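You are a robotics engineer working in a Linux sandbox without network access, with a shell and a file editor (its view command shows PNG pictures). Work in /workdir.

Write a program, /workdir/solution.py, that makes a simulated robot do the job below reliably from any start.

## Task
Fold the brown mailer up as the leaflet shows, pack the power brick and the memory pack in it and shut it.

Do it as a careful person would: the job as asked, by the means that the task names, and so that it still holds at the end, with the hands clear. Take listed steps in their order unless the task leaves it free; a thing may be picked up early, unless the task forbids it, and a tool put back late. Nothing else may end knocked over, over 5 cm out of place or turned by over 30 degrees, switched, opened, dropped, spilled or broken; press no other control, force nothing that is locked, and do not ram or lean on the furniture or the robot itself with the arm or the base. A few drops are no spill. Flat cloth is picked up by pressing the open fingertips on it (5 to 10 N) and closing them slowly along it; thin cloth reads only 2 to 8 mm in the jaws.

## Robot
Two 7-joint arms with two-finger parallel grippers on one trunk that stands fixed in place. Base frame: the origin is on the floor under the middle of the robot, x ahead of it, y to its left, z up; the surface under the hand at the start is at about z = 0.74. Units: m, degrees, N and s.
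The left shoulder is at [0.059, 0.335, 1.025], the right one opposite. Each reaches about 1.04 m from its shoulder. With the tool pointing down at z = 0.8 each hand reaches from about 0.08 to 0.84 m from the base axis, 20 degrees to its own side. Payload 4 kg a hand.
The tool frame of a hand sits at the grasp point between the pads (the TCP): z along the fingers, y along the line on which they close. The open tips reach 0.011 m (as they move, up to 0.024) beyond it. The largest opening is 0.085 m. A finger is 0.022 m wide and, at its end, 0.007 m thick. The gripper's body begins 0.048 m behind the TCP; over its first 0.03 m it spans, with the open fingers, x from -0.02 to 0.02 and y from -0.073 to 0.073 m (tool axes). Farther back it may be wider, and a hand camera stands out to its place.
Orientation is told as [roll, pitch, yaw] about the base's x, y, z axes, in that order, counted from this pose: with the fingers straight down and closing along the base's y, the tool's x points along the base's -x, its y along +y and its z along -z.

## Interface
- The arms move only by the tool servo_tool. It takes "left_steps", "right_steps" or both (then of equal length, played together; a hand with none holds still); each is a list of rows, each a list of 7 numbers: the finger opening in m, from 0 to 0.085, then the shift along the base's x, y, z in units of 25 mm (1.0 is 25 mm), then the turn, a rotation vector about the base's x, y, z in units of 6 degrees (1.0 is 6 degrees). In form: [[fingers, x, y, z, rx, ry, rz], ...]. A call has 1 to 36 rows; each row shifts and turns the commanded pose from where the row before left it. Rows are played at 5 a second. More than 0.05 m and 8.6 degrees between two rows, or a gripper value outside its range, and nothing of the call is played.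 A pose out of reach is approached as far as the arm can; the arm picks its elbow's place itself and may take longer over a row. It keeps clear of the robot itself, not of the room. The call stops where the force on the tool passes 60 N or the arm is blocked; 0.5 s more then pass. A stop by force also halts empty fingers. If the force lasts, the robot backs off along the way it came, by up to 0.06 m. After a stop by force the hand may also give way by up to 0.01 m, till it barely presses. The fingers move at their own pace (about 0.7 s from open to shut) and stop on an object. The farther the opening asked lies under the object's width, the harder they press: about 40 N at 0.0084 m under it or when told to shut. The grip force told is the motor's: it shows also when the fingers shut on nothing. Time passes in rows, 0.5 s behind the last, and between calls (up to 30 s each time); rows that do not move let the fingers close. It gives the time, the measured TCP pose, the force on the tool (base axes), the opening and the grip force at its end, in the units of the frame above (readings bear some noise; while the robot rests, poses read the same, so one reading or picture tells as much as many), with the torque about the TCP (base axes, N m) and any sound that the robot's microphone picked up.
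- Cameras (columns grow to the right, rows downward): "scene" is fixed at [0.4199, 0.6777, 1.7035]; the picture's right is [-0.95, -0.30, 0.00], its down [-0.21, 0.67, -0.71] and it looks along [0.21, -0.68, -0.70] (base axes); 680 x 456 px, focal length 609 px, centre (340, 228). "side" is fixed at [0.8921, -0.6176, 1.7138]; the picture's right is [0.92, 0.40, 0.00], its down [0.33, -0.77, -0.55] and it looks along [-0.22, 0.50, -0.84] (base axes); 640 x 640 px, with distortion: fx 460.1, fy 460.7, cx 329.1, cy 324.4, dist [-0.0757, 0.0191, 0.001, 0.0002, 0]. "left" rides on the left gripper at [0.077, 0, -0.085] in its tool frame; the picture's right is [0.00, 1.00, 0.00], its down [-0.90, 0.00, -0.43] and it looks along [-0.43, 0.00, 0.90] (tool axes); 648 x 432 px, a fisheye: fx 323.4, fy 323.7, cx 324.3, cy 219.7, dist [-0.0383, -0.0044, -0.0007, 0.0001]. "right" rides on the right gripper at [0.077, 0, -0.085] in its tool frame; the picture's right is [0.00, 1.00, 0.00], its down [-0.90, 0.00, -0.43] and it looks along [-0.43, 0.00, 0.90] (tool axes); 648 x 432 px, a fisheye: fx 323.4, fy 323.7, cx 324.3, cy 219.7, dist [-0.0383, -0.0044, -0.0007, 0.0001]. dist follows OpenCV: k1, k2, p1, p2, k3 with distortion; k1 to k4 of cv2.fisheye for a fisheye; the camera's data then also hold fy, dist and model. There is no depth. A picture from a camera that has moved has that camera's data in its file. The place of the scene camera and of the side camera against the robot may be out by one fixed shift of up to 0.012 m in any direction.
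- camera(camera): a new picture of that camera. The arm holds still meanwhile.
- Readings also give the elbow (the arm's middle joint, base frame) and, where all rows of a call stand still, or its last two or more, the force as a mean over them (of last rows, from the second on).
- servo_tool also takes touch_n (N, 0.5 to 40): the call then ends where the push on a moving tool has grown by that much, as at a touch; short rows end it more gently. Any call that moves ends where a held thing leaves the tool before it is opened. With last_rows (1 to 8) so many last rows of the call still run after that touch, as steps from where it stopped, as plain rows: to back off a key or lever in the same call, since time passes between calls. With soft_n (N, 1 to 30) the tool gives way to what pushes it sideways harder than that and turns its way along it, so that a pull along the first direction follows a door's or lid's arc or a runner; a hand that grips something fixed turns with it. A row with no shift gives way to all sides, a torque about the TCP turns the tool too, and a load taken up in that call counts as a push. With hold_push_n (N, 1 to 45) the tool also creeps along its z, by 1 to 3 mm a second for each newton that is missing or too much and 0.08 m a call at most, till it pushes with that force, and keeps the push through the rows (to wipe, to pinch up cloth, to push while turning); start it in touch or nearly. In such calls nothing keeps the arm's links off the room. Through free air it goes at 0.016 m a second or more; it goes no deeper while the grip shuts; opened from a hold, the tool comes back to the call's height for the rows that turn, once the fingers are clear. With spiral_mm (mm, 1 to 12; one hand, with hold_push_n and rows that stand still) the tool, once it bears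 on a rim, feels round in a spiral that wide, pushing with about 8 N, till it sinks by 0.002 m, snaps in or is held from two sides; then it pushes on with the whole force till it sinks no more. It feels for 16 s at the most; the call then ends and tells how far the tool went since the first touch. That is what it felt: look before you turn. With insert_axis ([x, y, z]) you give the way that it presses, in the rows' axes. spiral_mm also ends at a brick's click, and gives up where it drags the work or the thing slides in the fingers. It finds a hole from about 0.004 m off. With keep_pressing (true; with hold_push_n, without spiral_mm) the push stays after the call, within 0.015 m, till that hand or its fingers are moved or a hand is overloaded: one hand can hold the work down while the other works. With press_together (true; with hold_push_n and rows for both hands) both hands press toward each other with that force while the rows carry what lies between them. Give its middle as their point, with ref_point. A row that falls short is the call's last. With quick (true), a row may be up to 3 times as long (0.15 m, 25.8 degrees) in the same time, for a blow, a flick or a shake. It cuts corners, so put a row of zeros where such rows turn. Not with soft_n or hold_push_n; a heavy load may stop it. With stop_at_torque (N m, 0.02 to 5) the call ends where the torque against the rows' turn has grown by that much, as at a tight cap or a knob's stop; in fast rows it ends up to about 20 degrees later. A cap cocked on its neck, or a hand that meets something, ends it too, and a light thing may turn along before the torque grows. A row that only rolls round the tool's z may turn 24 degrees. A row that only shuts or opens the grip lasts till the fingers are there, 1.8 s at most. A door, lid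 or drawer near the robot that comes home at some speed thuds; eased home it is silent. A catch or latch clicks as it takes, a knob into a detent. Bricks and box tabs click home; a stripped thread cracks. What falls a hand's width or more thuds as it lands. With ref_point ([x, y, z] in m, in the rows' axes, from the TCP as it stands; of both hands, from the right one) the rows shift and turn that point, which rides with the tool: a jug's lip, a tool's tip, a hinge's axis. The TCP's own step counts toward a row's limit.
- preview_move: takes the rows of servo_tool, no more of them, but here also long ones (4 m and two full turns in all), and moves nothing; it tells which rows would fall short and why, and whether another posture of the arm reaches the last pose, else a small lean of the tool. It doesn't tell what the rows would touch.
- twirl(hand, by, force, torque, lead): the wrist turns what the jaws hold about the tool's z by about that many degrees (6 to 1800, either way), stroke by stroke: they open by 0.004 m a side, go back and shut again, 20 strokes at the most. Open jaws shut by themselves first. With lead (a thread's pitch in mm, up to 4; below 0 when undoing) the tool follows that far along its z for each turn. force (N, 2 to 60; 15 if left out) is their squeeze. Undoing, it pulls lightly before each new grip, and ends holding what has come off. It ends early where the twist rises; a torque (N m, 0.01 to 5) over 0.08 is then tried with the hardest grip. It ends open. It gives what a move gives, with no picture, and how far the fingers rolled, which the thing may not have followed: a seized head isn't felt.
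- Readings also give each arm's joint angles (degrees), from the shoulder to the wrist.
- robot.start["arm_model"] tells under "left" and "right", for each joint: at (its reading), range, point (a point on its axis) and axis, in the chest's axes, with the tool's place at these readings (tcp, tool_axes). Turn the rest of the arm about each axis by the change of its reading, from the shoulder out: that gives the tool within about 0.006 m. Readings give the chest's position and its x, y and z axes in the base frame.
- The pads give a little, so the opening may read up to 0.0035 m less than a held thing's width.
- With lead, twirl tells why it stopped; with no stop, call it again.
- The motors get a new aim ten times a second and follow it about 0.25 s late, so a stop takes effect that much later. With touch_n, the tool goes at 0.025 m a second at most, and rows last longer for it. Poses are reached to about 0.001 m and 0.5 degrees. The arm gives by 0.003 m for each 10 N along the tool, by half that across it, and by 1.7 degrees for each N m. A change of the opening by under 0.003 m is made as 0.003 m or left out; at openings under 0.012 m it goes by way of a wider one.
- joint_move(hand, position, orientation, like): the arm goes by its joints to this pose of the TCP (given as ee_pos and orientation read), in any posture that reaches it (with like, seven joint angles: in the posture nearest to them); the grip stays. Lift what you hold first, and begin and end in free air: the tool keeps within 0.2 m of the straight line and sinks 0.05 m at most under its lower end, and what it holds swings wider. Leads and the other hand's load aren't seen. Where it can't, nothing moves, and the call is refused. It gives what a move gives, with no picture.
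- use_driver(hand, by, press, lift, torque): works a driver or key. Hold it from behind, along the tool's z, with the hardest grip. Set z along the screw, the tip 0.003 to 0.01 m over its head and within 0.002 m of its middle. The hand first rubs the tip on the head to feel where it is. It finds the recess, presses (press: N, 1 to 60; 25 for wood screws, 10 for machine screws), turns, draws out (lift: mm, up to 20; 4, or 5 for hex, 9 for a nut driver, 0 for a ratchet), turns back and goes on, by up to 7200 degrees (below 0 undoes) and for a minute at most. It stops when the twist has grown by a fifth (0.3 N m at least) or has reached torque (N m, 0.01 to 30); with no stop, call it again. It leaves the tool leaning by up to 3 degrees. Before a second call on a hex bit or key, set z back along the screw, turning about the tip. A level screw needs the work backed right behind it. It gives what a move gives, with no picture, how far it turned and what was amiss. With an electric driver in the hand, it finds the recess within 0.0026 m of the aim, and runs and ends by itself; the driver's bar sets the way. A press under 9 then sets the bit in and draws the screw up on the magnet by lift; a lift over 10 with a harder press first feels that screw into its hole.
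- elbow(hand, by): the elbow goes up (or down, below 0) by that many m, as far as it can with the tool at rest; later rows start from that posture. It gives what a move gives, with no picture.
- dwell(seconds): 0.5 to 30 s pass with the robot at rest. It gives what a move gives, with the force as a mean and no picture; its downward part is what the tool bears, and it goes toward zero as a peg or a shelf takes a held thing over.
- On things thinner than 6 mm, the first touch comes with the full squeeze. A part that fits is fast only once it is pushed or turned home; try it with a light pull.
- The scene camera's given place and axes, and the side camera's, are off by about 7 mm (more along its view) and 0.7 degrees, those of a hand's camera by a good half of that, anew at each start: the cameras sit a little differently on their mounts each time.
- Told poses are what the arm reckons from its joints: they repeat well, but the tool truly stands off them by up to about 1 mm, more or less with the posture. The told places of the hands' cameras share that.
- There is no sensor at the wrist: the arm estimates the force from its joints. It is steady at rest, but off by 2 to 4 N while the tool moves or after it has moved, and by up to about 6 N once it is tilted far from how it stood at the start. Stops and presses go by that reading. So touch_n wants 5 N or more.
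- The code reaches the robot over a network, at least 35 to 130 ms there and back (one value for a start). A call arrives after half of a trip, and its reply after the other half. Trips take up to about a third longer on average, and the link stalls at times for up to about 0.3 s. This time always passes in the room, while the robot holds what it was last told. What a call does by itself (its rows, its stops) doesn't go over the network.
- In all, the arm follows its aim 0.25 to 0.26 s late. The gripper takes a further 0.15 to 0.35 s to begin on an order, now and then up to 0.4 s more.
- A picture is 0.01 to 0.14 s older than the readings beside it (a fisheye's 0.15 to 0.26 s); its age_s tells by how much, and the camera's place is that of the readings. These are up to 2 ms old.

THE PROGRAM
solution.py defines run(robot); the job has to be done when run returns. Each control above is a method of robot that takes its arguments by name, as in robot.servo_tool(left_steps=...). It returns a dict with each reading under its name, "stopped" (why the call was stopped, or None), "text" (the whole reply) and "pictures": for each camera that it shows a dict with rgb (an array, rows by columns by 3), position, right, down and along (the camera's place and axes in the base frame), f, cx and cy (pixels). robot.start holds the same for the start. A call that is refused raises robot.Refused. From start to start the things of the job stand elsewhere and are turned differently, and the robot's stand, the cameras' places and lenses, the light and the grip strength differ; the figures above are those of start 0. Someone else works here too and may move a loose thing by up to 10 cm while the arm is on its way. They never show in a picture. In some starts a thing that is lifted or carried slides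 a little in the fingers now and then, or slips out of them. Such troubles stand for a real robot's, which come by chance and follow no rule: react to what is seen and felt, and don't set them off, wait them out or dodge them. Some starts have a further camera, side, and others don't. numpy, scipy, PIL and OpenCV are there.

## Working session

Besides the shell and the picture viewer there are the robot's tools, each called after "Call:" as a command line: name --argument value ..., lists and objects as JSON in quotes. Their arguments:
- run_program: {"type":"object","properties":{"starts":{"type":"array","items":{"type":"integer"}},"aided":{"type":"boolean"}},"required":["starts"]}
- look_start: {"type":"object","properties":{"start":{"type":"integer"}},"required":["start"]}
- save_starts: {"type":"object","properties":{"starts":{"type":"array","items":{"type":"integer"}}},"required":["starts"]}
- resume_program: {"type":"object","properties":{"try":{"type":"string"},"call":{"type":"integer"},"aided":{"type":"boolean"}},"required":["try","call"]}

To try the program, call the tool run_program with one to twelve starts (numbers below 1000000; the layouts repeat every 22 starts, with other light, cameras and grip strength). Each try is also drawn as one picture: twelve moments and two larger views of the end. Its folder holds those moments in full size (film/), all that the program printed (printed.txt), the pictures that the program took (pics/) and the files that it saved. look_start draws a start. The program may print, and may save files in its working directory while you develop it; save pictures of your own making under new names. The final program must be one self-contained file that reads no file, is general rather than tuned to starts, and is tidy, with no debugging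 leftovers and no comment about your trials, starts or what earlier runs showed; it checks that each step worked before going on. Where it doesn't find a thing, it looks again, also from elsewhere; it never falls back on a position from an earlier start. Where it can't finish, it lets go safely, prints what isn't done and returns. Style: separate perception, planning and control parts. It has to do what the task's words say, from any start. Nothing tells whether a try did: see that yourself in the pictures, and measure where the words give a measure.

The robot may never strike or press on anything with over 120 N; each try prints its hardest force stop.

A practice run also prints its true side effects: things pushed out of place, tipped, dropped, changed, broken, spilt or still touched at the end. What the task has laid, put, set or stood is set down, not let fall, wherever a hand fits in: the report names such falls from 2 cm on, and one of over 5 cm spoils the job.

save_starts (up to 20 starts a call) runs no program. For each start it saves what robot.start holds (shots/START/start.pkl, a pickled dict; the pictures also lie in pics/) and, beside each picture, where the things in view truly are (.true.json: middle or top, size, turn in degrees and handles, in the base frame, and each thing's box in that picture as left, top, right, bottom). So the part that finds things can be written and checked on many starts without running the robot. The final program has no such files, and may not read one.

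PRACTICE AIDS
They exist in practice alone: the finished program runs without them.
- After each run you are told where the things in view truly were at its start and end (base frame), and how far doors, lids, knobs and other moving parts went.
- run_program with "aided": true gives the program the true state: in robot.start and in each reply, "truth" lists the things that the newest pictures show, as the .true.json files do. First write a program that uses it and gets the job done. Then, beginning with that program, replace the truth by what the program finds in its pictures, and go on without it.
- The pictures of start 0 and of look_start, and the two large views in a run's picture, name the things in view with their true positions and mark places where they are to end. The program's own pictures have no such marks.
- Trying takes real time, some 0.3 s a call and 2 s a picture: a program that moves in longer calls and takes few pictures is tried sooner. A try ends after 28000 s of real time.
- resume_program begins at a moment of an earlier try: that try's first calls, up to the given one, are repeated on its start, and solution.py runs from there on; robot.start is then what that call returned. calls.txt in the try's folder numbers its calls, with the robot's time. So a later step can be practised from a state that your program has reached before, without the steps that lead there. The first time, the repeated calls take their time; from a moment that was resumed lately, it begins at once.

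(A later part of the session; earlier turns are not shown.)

```bash
cd /workdir; cat solution.py; echo ------; cat dev/lib.py
```

```text
import sys; sys.path.insert(0,'/workdir/dev')
from ops import *
from lib import print
def run(robot):
    g=Rig2(robot); F=Box(0.552,0.039,-90)
    g.strict=False; g.show('start',F)
    g.truth.setdefault('power brick',dict(centre=[0.761,0.471,0.752],size=[0.096,0.042,0.024],yaw=-180,n=0)); g.truth.setdefault('memory pack',dict(centre=[0.815,-0.488,0.749],size=[0.09,0.052,0.018],yaw=138,n=0))
    pack(g,F,'right','memory pack',16,44); rest(g,'right'); pack(g,F,'left','power brick',-16); rest(g,'left'); g.pic('side')
    wing(g,F,'right'); rest(g,'left','right'); g.show('rest',F); g.pic('side')
------
"""Development helpers (experiments only)."""
import numpy as np, pickle, json, os
from scipy.spatial.transform import Rotation as Rot
R0=np.diag([-1.,1.,-1.])
HANDS=('left','right')
def rpy(r,p,y): return Rot.from_euler('xyz',[r,p,y],degrees=True).as_matrix()@R0
def to_rpy(R): return Rot.from_matrix(R@R0).as_euler('xyz',degrees=True)
def rot(axis,deg):
    a=np.asarray(axis,float); return Rot.from_rotvec(a/np.linalg.norm(a)*deg,degrees=True).as_matrix()
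def tip(g): return 0.011+np.sqrt(0.0575**2-(0.037-(0.0427-g/2))**2)-0.044
class Chain:
    def __init__(s,m,chest):
        s.at=np.radians(m['at']); s.rng=np.radians(m['range']); s.pt=np.array(m['point'])+chest; s.ax=np.array(m['axis']); s.ax/=np.linalg.norm(s.ax,axis=1)[:,None]
        s.tcp=np.array(m['tcp'])+chest; s.R=np.array(m['tool_axes']).T
    def fk(s,q,full=False):
        R=np.eye(3); t=np.zeros(3); P=[];A=[]
        for i in range(7):
            a=s.ax[i]; d=q[i]-s.at[i]; K=np.array([[0,-a[2],a[1]],[a[2],0,-a[0]],[-a[1],a[0],0]])
            Ri=np.eye(3)+np.sin(d)*K+(1-np.cos(d))*K@K
            P.append(R@s.pt[i]+t); A.append(R@a)
            t=R@(s.pt[i]-Ri@s.pt[i])+t; R=R@Ri
        p=R@s.tcp+t
        return (p,R@s.R,np.array(P),np.array(A))
    def ik(s,p,R,q0,it=60):
        q=np.array(q0,float)
        for _ in range(it):
            pp,RR,P,A=s.fk(q)
            e=np.r_[p-pp,0.3*Rot.from_matrix(R@RR.T).as_rotvec()]
            if np.linalg.norm(e)<1e-4: break
            J=np.vstack([np.cross(A,pp-P).T,0.3*A.T])
            w=np.ones(7)
            for _ in range(3):
                dq=w*((J*w).T@np.linalg.solve((J*w)@(J*w).T+1e-4*np.eye(6),e))
                bad=((q+dq>s.rng[:,1])&(dq>0)|(q+dq<s.rng[:,0])&(dq<0))&(w>0.01)
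                if not bad.any(): break
                w[bad]=0.0
            q=np.clip(q+dq*min(1,0.3/(np.abs(dq).max()+1e-9)),s.rng[:,0],s.rng[:,1])
        return q,np.linalg.norm(e)
_log=open('log.txt','w') if '/runs/' in os.getcwd() else None
def print(*a):
    import builtins; builtins.print(*a,file=_log,flush=True)
class Rig:
    def __init__(s,robot):
        s.strict=True; s.r=robot; s.last=robot.start; s.n=0
        if 'left_ee_pos' not in s.last: s.last=robot.dwell(seconds=0.5)
        s.cmd={}; s.g={}
        for h in HANDS: s.sync(h); s.g[h]=min(0.085,max(0.0,s.last[h+'_gripper_width']))
        s.truth={}; s.upd(s.last)
    def upd(s,r):
        for t in r.get('truth',[]) or []: s.truth[t['name'].replace('brown mailer ','')]=dict(t,n=s.n)
    def meas(s,h): return np.array(s.last[h+'_ee_pos']),rpy(*s.last[h+'_orientation'])
    def sync(s,h): s.cmd[h]=s.meas(h)
    def force(s,h): return np.array(s.last[h+'_contact_force'])
    def note(s,r,tag=''):
        s.n+=1; s.upd(r)
        if 'left_ee_pos' in r:
            s.last=r
            if _log:
                with open('joints.jsonl','a') as f: f.write(json.dumps({k:r[k] for k in r if k=='t' or k.split('_',1)[-1] in ('ee_pos','orientation','joint angles','elbow')})+'\n')
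        known=('mean force','still pressing','ee_pos','orientation','contact_force','torque','gripper_','joint angles','elbow','chest','t:')
        for l in r['text'].split('\n'):
            if not any(k in l.split(':')[0]+':' for k in known) and 'allow a turn' not in l and l!='taken': print('   !',tag,l[:110] if 'stopped' in l else l[:250])
        return r
    def move(s,left=None,right=None,v=0.03,w=7,hold=0,**kw):
        """left/right: lists of (p,R,g) way points (equal length if both)."""
        r=s._move(left,right,v,w,hold,**kw)
        if r['stopped'] and 'held thing left' in r['stopped']: r=s._move(left and left[-1:],right and right[-1:],v,w,hold,**kw)
        return r
    def _move(s,left,right,v,w,hold,**kw):
        paths={h:p for h,p in (('left',left),('right',right)) if p}
        rows={h:[] for h in paths}; cur={h:(*s.cmd[h],s.g[h]) for h in paths}
        for i in range(max(map(len,paths.values()))):
            seg={}
            for h,P in paths.items():
                p,R,g=P[min(i,len(P)-1)]
                p=cur[h][0] if p is None else np.array(p,float); R=cur[h][1] if R is None else R; g=cur[h][2] if g is None else g
                seg[h]=(p-cur[h][0],Rot.from_matrix(R@cur[h][1].T).as_rotvec(degrees=True),g); cur[h]=(p,R,g)
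            n=int(max(max(1,np.ceil(np.linalg.norm(d)/v-1e-6),np.ceil(np.linalg.norm(a)/w-1e-6)) for d,a,g in seg.values()))
            for h,(d,a,g) in seg.items(): rows[h]+=[[float(g),*map(float,d/n/0.025),*map(float,a/n/6)]]*n
        for h in paths: rows[h]+=[[float(cur[h][2]),0,0,0,0,0,0]]*hold
        N=len(next(iter(rows.values())))
        for a in range(0,N,36):
            r=s.note(s.r.servo_tool(**{h+'_steps':rows[h][a:a+36] for h in rows},**kw))
            short=any('out of reach' in k for k in r)
            if short and s.strict: raise RuntimeError('short')
            if r['stopped'] or short: break
        for h in paths:
            s.g[h]=cur[h][2]
            if r['stopped'] or short or 'hold_push_n' in kw or 'soft_n' in kw: s.sync(h)
            else: s.cmd[h]=cur[h][:2]
        return r
    def jmove(s,h,p,R,like=None):
        kw={} if like is None else {'like':[float(x) for x in like]}
        r=s.note(s.r.joint_move(hand=h,position=[float(x) for x in p],orientation=[float(x) for x in to_rpy(R)],**kw)); s.cmd[h]=(np.array(p),R); return r
    def dwell(s,t): return s.note(s.r.dwell(seconds=t))
    def pic(s,*cams):
        out=[s.note(s.r.camera(camera=c))['pictures'][c] for c in cams]
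        return out
    def angles(s,fresh=4):
        ab=lambda n:''.join(w[0] for w in n.split()).upper() if ' ' in n else n
        return ' '.join(f"{ab(n)}={t['now']:.0f}" for n,t in sorted(s.truth.items()) if 'now' in t and t['n']>s.n-fresh)
    def frame(s):
        m=s.truth['brown mailer']; c=np.array(m['centre'],float); c[2]=0.74
        return c,rot([0,0,1],m['yaw'])
    def show(s,tag,F=None,hands=HANDS,only=None):
        o=f"[{s.n}] {s.last['t']:.0f}s {tag}:"
        J=lambda v,k=1:','.join(f'{x:.{k}f}' for x in v)
        for h in hands:
            p,R=s.meas(h); f=s.force(h)
            if F is not None: p=F[1].T@(p-F[0]); f=F[1].T@f
            o+=f" {h[0].upper()}({J(p*1000)}) f({J(f,0)}) g{s.last[h+'_gripper_width']*1000:.0f}"
        m=s.truth.get('brown mailer')
        ab=lambda n:''.join(w[0] for w in n.split()).upper() if ' ' in n else n
        a=' '.join(f"{ab(n)}={t['now']:.0f}" for n,t in sorted(s.truth.items()) if 'now' in t and t['n']==s.n and abs(t['now'])>1.5)
        if m and F is not None: o+=f" M({J(F[1].T@(np.array(m['centre'])-F[0])*1000,0)};{m['yaw']:.0f},{m.get('tilt')})"
        print(o,a)

PIV={'right inner wall':(178.3,0),'right wall top':(171.3,0),'right outer wall':(103.3,0),'front wall':(0,-61.4),'back wall':(0,61.4),'left outer wall':(-103.3,0),'brown mailer':(0,0)}
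class Box:
    """Box frame in mm."""
    def __init__(s,x,y,yaw,z=0.74): s.c=np.array([x,y,z]); s.yaw=yaw; s.R=rot([0,0,1],yaw)
    def __getitem__(s,i): return (s.c,s.R)[i]
    def W(s,*p): return s.c+s.R@np.array(p,float).ravel()/1000
    def att(s,head,lean=0,toward=None):
        t=np.radians(head if toward is None else toward)
        return s.R@rot([-np.sin(t),np.cos(t),0],lean)@rot([0,0,1],head+180)@R0
def true_box(g):
    m=g.truth['brown mailer']; A=[(0,0)];B=[m['centre'][:2]]
    for n,p in PIV.items():
        t=g.truth.get(n)
        if t and 'pivot' in t and t['n']==m['n'] and abs(p[0])<110: A.append(p);B.append(t['pivot'][:2])
    A=np.array(A)/1000;B=np.array(B); yaw=m['yaw']
    if len(A)>=4:
        a=A-A.mean(0);b=B-B.mean(0); y2=np.degrees(np.arctan2(np.sum(a[:,0]*b[:,1]-a[:,1]*b[:,0]),np.sum(a*b)))
        yaw+=np.clip((y2-yaw+180)%360-180,-0.5,0.5)
    c=B.mean(0)-rot([0,0,1],yaw)[:2,:2]@A.mean(0)
    return Box(c[0],c[1],yaw)
def exact(g,h,p,R,w=None,tol=0.0007):
    g.move(**{h:[(p,R,w)]},hold=1)
    for _ in range(2):
        e=g.meas(h)[0]-p; a=np.degrees(np.linalg.norm(Rot.from_matrix(g.meas(h)[1]@R.T).as_rotvec()))
        if np.linalg.norm(e)<tol and a<0.7: break
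        g.sync(h); g.move(**{h:[(p,R,w)]},hold=1)
T=0.0242
def tp(p,R,off=(0,0)): return p-R@np.array([off[0]/1000,off[1]/1000,T])
def low(R,hx=11,hy=7): return abs(R[2,0])*hx+abs(R[2,1])*hy
def press(g,h,F,xy,R,fz=25,z0=3,want=(0,0),verbose=True):
    """closed tip on the card, sideways force nulled"""
    p=tp(F.W(xy[0],xy[1],z0+low(R)),R)
    exact(g,h,p+[0,0,0.004],R,0.0); f0=g.force(h)
    p=p-[0,0,0.006]; g.move(**{h:[(p,R,None)]},v=0.004,hold=2)
    for i in range(3):
        f=g.force(h)-f0
        d=np.r_[(f[:2]-F.R[:2,:2]@np.array(want))/2.0,-(fz-f[2])/1.8]/1000
        if verbose: print('  press',np.round(F.R.T@f,1),np.round(F.R.T@(g.cmd[h][0]-g.meas(h)[0])*1000,1))
        p=p+d; g.move(**{h:[(p,R,None)]},v=0.004,hold=2)
    f=g.force(h)-f0
    if verbose: print('  press',np.round(F.R.T@f,1),np.round(F.R.T@(g.cmd[h][0]-g.meas(h)[0])*1000,1))
```

```bash
cd /workdir; cat dev/ops.py
```

```text
from lib import *
from lib import print
import model as M
OTHER={'left':'right','right':'left'}
def split(R,h):
    u=-R[:,2]; lean=np.degrees(np.arccos(np.clip(u[2],-1,1))); az=np.arctan2(u[1],u[0])
    v=lean*np.array([-np.sin(az),np.cos(az),0.0]); Y=Rot.from_rotvec(v,degrees=True).as_matrix().T@R
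    lo=-140 if h=='right' else -220
    return np.r_[v[:2],(np.degrees(np.arctan2(Y[1,0],Y[0,0]))-lo)%360+lo]
def join(a): return Rot.from_rotvec([a[0],a[1],0],degrees=True).as_matrix()@rot([0,0,1],a[2]+180)@R0
class Rig2(Rig):
    def _move(s,left,right,v,w,hold,**kw):
        paths={h:p for h,p in (('left',left),('right',right)) if p}
        rows={h:[] for h in paths}; cur={h:(*s.cmd[h],s.g[h]) for h in paths}
        for i in range(max(map(len,paths.values()))):
            seg={}
            for h,P in paths.items():
                p,R,g=P[min(i,len(P)-1)]
                seg[h]=(cur[h][0] if p is None else np.array(p,float),cur[h][1] if R is None else R,cur[h][2] if g is None else g)
            A={h:(split(cur[h][1],h),split(seg[h][1],h)) for h in paths}
            n=int(max(max(1,np.ceil(np.linalg.norm(seg[h][0]-cur[h][0])/v-1e-6),np.ceil(np.linalg.norm(A[h][1]-A[h][0])/w-1e-6)) for h in paths))
            for h in paths:
                d=(seg[h][0]-cur[h][0])/n; Rp=cur[h][1]
                for k in range(1,n+1):
                    Rk=join(A[h][0]+(A[h][1]-A[h][0])*k/n)
                    rows[h].append([float(seg[h][2]),*map(float,d/0.025),*map(float,Rot.from_matrix(Rk@Rp.T).as_rotvec(degrees=True)/6)]); Rp=Rk
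                cur[h]=seg[h]
        for h in paths: rows[h]+=[[float(cur[h][2]),0,0,0,0,0,0]]*hold
        N=len(next(iter(rows.values())))
        for a in range(0,N,36):
            r=s.note(s.r.servo_tool(**{h+'_steps':rows[h][a:a+36] for h in rows},**kw))
            short=any('out of reach' in k for k in r)
            if r.get('sound'): print('   sound',r['sound'])
            if short: print('   joints',r['left_joint angles'],r['right_joint angles'])
            if short and s.strict: raise RuntimeError('short')
            if r['stopped'] or short: break
        for h in paths:
            s.g[h]=cur[h][2]
            if r['stopped'] or short or 'hold_push_n' in kw or 'soft_n' in kw: s.sync(h)
            else: s.cmd[h]=cur[h][:2]
        return r
    def go(s,h,*pts,v=0.04,w=7.5,**kw): return s.move(**{h:list(pts)},v=v,w=w,**kw)
    def fine(s,h,p,R,g=None):
        for _ in range(2):
            e=s.meas(h)[0]-p; a=np.degrees(np.linalg.norm(Rot.from_matrix(s.meas(h)[1]@R.T).as_rotvec()))
            if np.linalg.norm(e)<0.0007 and a<0.7: break
            s.sync(h); s.move(**{h:[(p,R,g)]},v=0.02,hold=1)
    def back(s,h,d,g=None): p,R=s.cmd[h]; return (p-R[:,2]*d,R,g)
    def up(s,h,d,g=None): p,R=s.cmd[h]; return (p+[0,0,d],R,g)
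def tipat(F,P,R,off=(0,0),g=0.0): return (F.W(*P)-R@np.array([off[0]/1000,off[1]/1000,tip(g)]),R,g)
def hold(g,h,F,xy,R,fz=25,via=()):
    p=tipat(F,(*xy,3+low(R)),R)[0]; g.go(h,*via,(p+[0,0,0.012],R,0.0),hold=1); g.sync(h); f0=g.force(h)
    p=p-[0,0,0.008]; g.go(h,(p,R,None),v=0.006,hold=2)
    for i in range(2): f=g.force(h)-f0; p=p+np.r_[f[:2]/2.0,-(fz-f[2])/1.6]/1000; g.go(h,(p,R,None),v=0.005,hold=2)
def unhold(g,h,d=0.03): p,R=g.meas(h); g.go(h,(p+[0,0,0.003],R,None),(p+[0,0,d],R,None),v=0.01)
def between(F,G,t): return Box(*(F.c[:2]+(G.c[:2]-F.c[:2])*t),F.yaw+(G.yaw-F.yaw)*t)
def cage(g,F,G,Z=-1.2):
    def at(F,c,z): return dict(left=tipat(F,(-169.2-c,-70-c,z),F.att(180)),right=tipat(F,(169.2+c,70+c,z),F.att(0)))
    def mv(*P,**kw): g.move(left=[p['left'] for p in P],right=[p['right'] for p in P],**kw)
    mv(at(F,8,120),at(F,8,6),v=0.04,hold=1); g.sync('left'); g.sync('right')
    mv(at(F,8,Z),at(F,1.2,Z),v=0.005)
    mv(*[at(between(F,G,t),1.2,Z) for t in np.linspace(0,1,7)[1:]],v=0.012,w=3,hold=1)
    mv(at(G,6,Z),at(G,6,80),v=0.02)
def front(g,F):
    R=F.att(90,45,270); X=25; RH=F.att(180)
    hold(g,'left',F,(-20,25),RH,via=[tipat(F,(-20,25,80),RH)])
    g.go('right',*[tipat(F,P,R,(11,0)) for P in ((X,-140,60),(X,-138,20),(X,-136,-24))],hold=1); g.sync('right')
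    P=lambda t: tipat(F,M.pt({'front':t},'front',X,-111.4,-1.4),R,(11,0))
    g.go('right',*[P(t) for t in np.linspace(-25,139,22)],v=0.01); g.dwell(5)
    g.go('right',*[P(t) for t in np.linspace(139,62,9)],v=0.015); g.go('right',g.up('right',0.06)); unhold(g,'left',0.1)
def wall_pose(F,h,ang,r=42,tilt=0,lift=0,w=0.0,pivot=245):
    Q=F.R@rot([0,1,0],-tilt)@F.R.T; c=F.W(-pivot*np.sign(tilt),0,0)
    R=F.att(0 if h=='right' else 180,90-ang,270); p=F.W(*M.pt({'front':ang},'front',0,-61.4-r)); return (c+Q@(p-c)+[0,0,lift/1000],Q@R,w)
def take(g,h,F,ang):
    g.go(h,wall_pose(F,h,ang,r=125,w=.045),hold=1); g.sync(h); g.go(h,wall_pose(F,h,ang,w=.045),v=0.02); g.go(h,(None,None,0.0),hold=3)
def carry(g,h,F,G,ang):
    g.go(h,*[wall_pose(between(F,G,t),h,ang,lift=1.5) for t in np.linspace(0,1,7)],v=0.02,w=5,hold=1)
def letgo(g,h,F,ang):
    g.go(h,wall_pose(F,h,ang),v=0.01,w=3); g.go(h,(None,None,0.045),hold=3); g.go(h,wall_pose(F,h,ang,r=125,w=.045))
SIDE={'right':1,'left':-1}; KEY={1:'R',-1:'L'}
def finger_pts(R,depth=(0,)):
    return np.array([R@np.array([x,y,-d]) for x in(-11,11) for y in(-7,7) for d in depth])
def against(F,R,P,n,depth=(0,)):
    """tip pose such that the finger touches the face through P (outer normal n, box frame)"""
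    k=-(finger_pts(F.R.T@R,depth)@n).min()
    return tipat(F,np.array(P)+n*k,R)
def face(ang,name,x,y):
    Q,t=M.fk(ang)[name]; return Q@np.array([x,y,-1.4])+t,-Q[:,2]
def back(g,F,ang):
    R=F.att(270,55,90); z0=1.5+22*np.sin(np.radians(55))
    g.move(right=[wall_pose(F,'right',ang,tilt=15,lift=2)],left=[tipat(F,(40,345,60),R,(11,0))],v=0.04,hold=1); g.sync('left'); g.show('tilt',F)
    g.go('left',tipat(F,(40,340,z0),R,(11,0)),tipat(F,(40,289,z0),R,(11,0)),v=0.02)
    letgo(g,'right',F,ang); g.show('lowered',F)
    RH=F.att(0,48,180)
    hold(g,'right',F,(-142,-20),RH,via=[tipat(F,(-142,-20,100),RH)]); g.show('held',F)
    def P(t):
        p,n=face({'back':t},'flap',np.interp(t,(5,50),(40,-40)),np.interp(t,(5,50),(289,275))); return against(F,R,p,n,(0,np.interp(t,(5,50),(26,36))))
    g.go('left',*[P(t) for t in np.linspace(8,146,20)],v=0.03); g.dwell(5); g.show('over',F); g.pic('side')
    g.go('left',*[P(t) for t in np.linspace(146,68,10)],v=0.035); g.go('left',g.back('left',0.06))
    unhold(g,'right',0.1); g.show('back free',F)
def ear_path(F,s,end,wall):
    name=('bear' if end>0 else 'fear')+KEY[s]; wn='back' if end>0 else 'front'
    def P(a,gap=0):
        p,n=face({wn:wall,name:a},name,s*145,end*(61.4+np.interp(a,(0,90),(15,18))))
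        K=((0,180,54,4),(45,180,54,0),(90,180,50,-5),(120,180,30,-35),(150,180,30,-60)) if end>0 else ((0,90,36,-14),(45,80,38,-5),(90,65,38,0),(120,55,25,0),(150,70,8,0))
        K=np.array(K); head,lean,az=(np.interp(a,K[:,0],K[:,i]) for i in (1,2,3))
        R=F.att(90+s*(head-90),lean,90+s*(az-90))
        return against(F,R,p+n*gap,n)
    return P
def ears(g,F,h,fw,bw,top=150):
    s=SIDE[h]; o=OTHER[h]; RH=F.att(90+90*s,18,90+90*s)
    hold(g,o,F,(-55*s,-5),RH,via=[tipat(F,(-55*s,-5,130),RH)])
    for end,wall in ((1,bw),(-1,fw)):
        P=ear_path(F,s,end,wall); p,R,_=P(0,20)
        g.go(h,(p+F.R@[s*0.05,0,0.075],R,0.0),(p+F.R@[s*0.03,0,0.02],R,0.0),(p,R,0.0),hold=1); g.sync(h)
        g.go(h,*[P(a) for a in np.linspace(0,top,17)],v=0.012); g.dwell(4); g.show('ear over',F,[h])
        g.go(h,*[P(a) for a in np.linspace(top,70,9)],v=0.015); g.go(h,g.back(h,0.1)); g.show('ear free',F,[h])
    unhold(g,o,0.13)
QREST=np.array([-18,17,-24,97,7,68,-8.]); I0=Box(0,0,0)
def restpose(h): return (np.array([0.46,-0.33*SIDE[h],1.0]),I0.att(0),0.0)
def rest(g,*hands):
    g.move(**{h:[restpose(h)] for h in hands},v=0.045,w=8)
    for h in hands:
        if np.abs(np.array(g.last[h+'_joint angles'])-QREST).max()>20:
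            q=g.last[h+'_joint angles']; g.jmove(h,*restpose(h)[:2],like=QREST); print('   posture',h,q,g.last[h+'_joint angles'])
def side_up(g,F,h,pivot,top=92):
    s=SIDE[h]; o=OTHER[h]; ang=80; k=KEY[s]
    R=F.att(90+90*s,55,90-90*s); z0=1.5+22*np.sin(np.radians(55))
    g.go(o,wall_pose(F,o,ang,r=190,w=.045)); take(g,o,F,ang); g.show('taken',F)
    tilt=np.degrees(55/(245+pivot))
    g.move(**{o:[wall_pose(F,o,ang,tilt=s*tilt,lift=2,pivot=pivot)]*2,h:[tipat(F,(s*285,0,120),R,(11,0)),tipat(F,(s*275,0,60),R,(11,0))]},v=0.04,hold=1); g.sync(h); g.show('tilt',F)
    g.go(h,tipat(F,(s*270,0,z0),R,(11,0)),tipat(F,(s*224,0,z0),R,(11,0)),v=0.02)
    letgo(g,o,F,ang); g.show('lowered',F)
    RH=F.att(90+90*s,8,90+90*s)
    hold(g,o,F,(10*s,-5),RH,via=[tipat(F,(10*s,-5,130),RH)]); g.show('held',F)
    def P(t):
        p,n=face({'outer'+k:t},'inner'+k,s*np.interp(t,(8,50),(224,215)),0); return against(F,R,p,n,(0,np.interp(t,(5,50),(26,36))))
    g.go(h,*[P(t) for t in np.linspace(10,top,13)],v=0.025); g.dwell(4); g.show('up',F); g.pic('side')
    g.go(h,*[P(t) for t in np.linspace(top,40,7)],v=0.03); g.go(h,g.back(h,0.06)); unhold(g,o,0.13); g.show('free',F)
def jaws(F,s,x,z,w,lean=0,y=-8):
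    """inner fingertip's inner edge at (x,z) of the side s; opening w (mm)"""
    R=F.att(270,lean,90-90*s)
    u=F.R.T@R[:,1]; u=u*np.sign(u[0])*s
    return tipat(F,np.array([s*x,y,z])+u*w/2,R,g=w/1000)
def roll_path(F,s,W=56):
    out=[]
    def backedge(x,z,L): return jaws(F,s,x+7*np.cos(np.radians(L)),z-7*np.sin(np.radians(L)),W,L)
    for t in np.linspace(40,90,6):
        a=np.radians(t); r=np.interp(t,(30,90),(124,120)); L=np.interp(t,(45,90),(60,30))
        out.append((f'o{t:.0f}',backedge(103.3+r*np.cos(a)+1.4*np.sin(a),1.4+r*np.sin(a)-1.4*np.cos(a),L)))
    for t in np.linspace(0,90,7)[1:]:
        a=np.radians(t); r=np.interp(t,(0,90),(52,50))
        out.append((f't{t:.0f}',backedge(103.3-r*np.sin(a)+1.4*np.cos(a),69.4+r*np.cos(a)+1.4*np.sin(a),np.interp(t,(0,75),(30,6)))))
    for t,r in ((12,40),(24,41),(36,43),(48,46),(56,50),(62,55),(68,59)):
        a=np.radians(t); x=96.4-r*np.cos(a)-1.4*np.sin(a); z=68.4-r*np.sin(a)+1.4*np.cos(a)
        out.append((f'i{t:.0f}',jaws(F,s,x,z,min(W,np.interp(t,(0,60),(114,105.5))-x),np.interp(t,(0,50),(6,0)))))
    for w in (26,21,16,11,0): out.append((f'w{w}',jaws(F,s,104.7-max(w,10),13,max(w,10))[:2]+(w/1000,)))
    return out
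def brace_pose(F,s,fw,bw,down=0,x=103):
    """both fingertips on the sloping edges of the ears of side s"""
    b=M.pt({'back':bw},'back',0,61.4+61.5,38.5+0)[1:]; f=M.pt({'front':fw},'front',0,-61.4-55.5,50)[1:]
    d=b-f; lean=15.0; R=F.att(90-90*s,lean,270); u=np.array([np.cos(np.radians(lean)),np.sin(np.radians(lean))])
    w=max(d@u-14,14); m=(b+f)/2
    return tipat(F,(s*x,m[0],m[1]-down),R,g=w/1000)
def pinch_pose(F,s,fw,bw,down=0,x=102):
    """both fingertips on the top edges of the ears of side s"""
    b=M.pt({'back':bw},'back',0,61.4+65.0,31.0)[1:]; f=M.pt({'front':fw},'front',0,-61.4-59.8,42.5)[1:]
    d=b-f; lean=np.degrees(np.arctan2(d[1],d[0])); R=F.att(90-90*s,lean,270)
    w=min(85,np.linalg.norm(d)-14); m=(b+f)/2
    return tipat(F,(s*x,m[0],m[1]-down),R,g=w/1000)
def brace(g,F,h,fw,bw):
    s=SIDE[h]
    g.go(h,pinch_pose(F,s,fw,bw,-50),hold=4); g.go(h,pinch_pose(F,s,fw,bw,-6),hold=1); g.sync(h)
    g.go(h,pinch_pose(F,s,fw,bw,9),v=0.006,hold=2); g.show('landed',F)
    for t in np.linspace(0,1,9)[1:]:
        g.go(h,pinch_pose(F,s,fw+(92-fw)*t,bw+(90-bw)*t,9),hold=1); g.show('drag',F,[h])
def roll(g,F,h,fw=None,bw=None):
    s=SIDE[h]; o=OTHER[h]; P=roll_path(F,s); p,R,w=P[0][1]; RH=F.att(90+90*s)
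    hold(g,o,F,(-60*s,-8),RH,via=[tipat(F,(-60*s,-8,130),RH)])
    g.go(h,(p+F.R@[s*0.03,0,0.08],R,w),(p+F.R@[s*0.015,0,0],R,w),hold=1); g.sync(h)
    g.go(h,*[w for n,w in P[:11]],v=0.012,hold=1); g.show('half',F)
    if fw: unhold(g,o,0.1); g.show('unheld',F); brace(g,F,o,fw,bw); g.pic('side')
    g.go(h,*[w for n,w in P[11:18]],v=0.006,hold=1); g.show('down',F,[h])
    g.go(h,*[w for n,w in P[18:] for _ in range(2)],hold=3); g.show('shut',F,[h])
    g.go(h,(None,None,0.03),hold=4); g.go(h,g.back(h,0.085)); g.show('open',F,[h]); seat(g,F,h); unhold(g,o,0.13)
def seat(g,F,h):
    s=SIDE[h]; R=F.att(270)
    g.go(h,tipat(F,(s*97,-8,90),R),hold=3); g.go(h,tipat(F,(s*97,-8,76),R),hold=1); g.sync(h)
    for z in (68,62,56): g.go(h,tipat(F,(s*97,-8,z),R),v=0.005,hold=2); g.show('seat',F,[h])
    g.go(h,tipat(F,(s*97,-8,130),R)); g.show('seated',F,[h])
def item_pose(F,head,w,z=0,lean=18,at=(0,0)):
    """F: frame of the item; tip 8 mm over what it stands on"""
    return tipat(F,(*at,8+z),F.att(head,lean),g=w/1000)
def pack(g,F,h,name,X,push=0):
    t=g.truth[name]; W=t['size'][1]*1000; yaw=t['yaw']+(180 if np.cos(np.radians(t['yaw']))>0 else 0); I=Box(*t['centre'][:2],yaw)
    lift=lambda P,d,w=None:(P[0]+[0,0,d],P[1],w)
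    P=item_pose(I,0,W)
    g.go(h,lift(P,0.12,0.08),hold=1); g.sync(h); g.go(h,lift(P,0,0.08),v=0.02); g.go(h,(None,None,W/1000-0.009),hold=4); g.show('grip',F,[h])
    Q=item_pose(F,270,W,2.8,at=(X,6))
    g.go(h,lift(P,0.16),v=0.03); g.go(h,(Q[0]+F.R@[0,-0.06,0.16],Q[1],None),(Q[0]+F.R@[0,-0.004,0.075],Q[1],None),hold=1); g.sync(h)
    g.go(h,lift(Q,0.01),v=0.02); g.go(h,lift(Q,0),v=0.005,hold=1); g.show('set',F,[h])
    g.go(h,(None,None,W/1000+0.007),hold=4); g.go(h,g.back(h,0.13),v=0.025)
    if push:
        R=F.att(270,12); x0=X-W/2-16
        g.go(h,tipat(F,(x0,4,80),R),hold=3); g.go(h,tipat(F,(x0,4,10),R),v=0.025); g.go(h,tipat(F,(push-W/2-7,4,10),R),v=0.01); g.go(h,tipat(F,(push-W/2-12,4,10),R),tipat(F,(push-W/2-12,-20,130),R))
    t=g.truth[name]; print(name,np.round(F.R.T@(np.array(t['centre'])-F.c)*1000),t['yaw'])
def wing_path(F,s,lid=0):
    name='wing'+KEY[s]
    def P(a,gap=0):
        p,n=face({'back':90,'lid':lid,name:a},name,s*(92.2+np.interp(a,(0,90,165),(42,42,46))),129.5+52)
        K=np.array(((0,90,35,10),(45,60,35,-10),(90,10,35,-40),(130,-20,38,-65),(165,-20,42,-80))); head,lean,az=(np.interp(a,K[:,0],K[:,i]) for i in (1,2,3))
        R=F.att(90+s*(head-90),lean,90+s*(az-90))
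        return against(F,R,p+n*gap,n,(0,14))
    return P
def hold_top(g,h,F,xy,R,z=69.4,fz=25):
    p=tipat(F,(*xy,z),R)[0]; g.go(h,(p+[0,0,0.07],R,0.0),(p+[0,0,0.012],R,0.0),hold=1); g.sync(h); f0=g.force(h)
    p=p-[0,0,0.008]; g.go(h,(p,R,None),v=0.006,hold=2)
    for i in range(2): f=g.force(h)-f0; p=p+np.r_[f[:2]/2.0,-(fz-f[2])/1.6]/1000; g.go(h,(p,R,None),v=0.005,hold=2)
def wing(g,F,h,top=160):
    s=SIDE[h]; o=OTHER[h]; RH=F.att(90+90*s,20,90+90*s)
    hold_top(g,o,F,(-55*s,-63),RH); g.show('held',F)
    P=wing_path(F,s); p,R,_=P(0,15)
    g.go(h,(p+F.R@[s*0.08,0,0.05],R,0.0),(p+F.R@[s*0.04,0,0.0],R,0.0),(p,R,0.0),hold=1); g.sync(h)
    for a in np.linspace(0,top,9)[1:]: g.go(h,P(a-top/16),P(a),v=0.012,hold=1); g.show(f'w{a:.0f}',F,[h])
    g.dwell(4); g.show('over',F,[h]); g.pic('side')
    g.go(h,*[P(a) for a in np.linspace(top,75,9)],v=0.015); g.go(h,g.back(h,0.1)); unhold(g,o,0.1); g.show('free',F)
```

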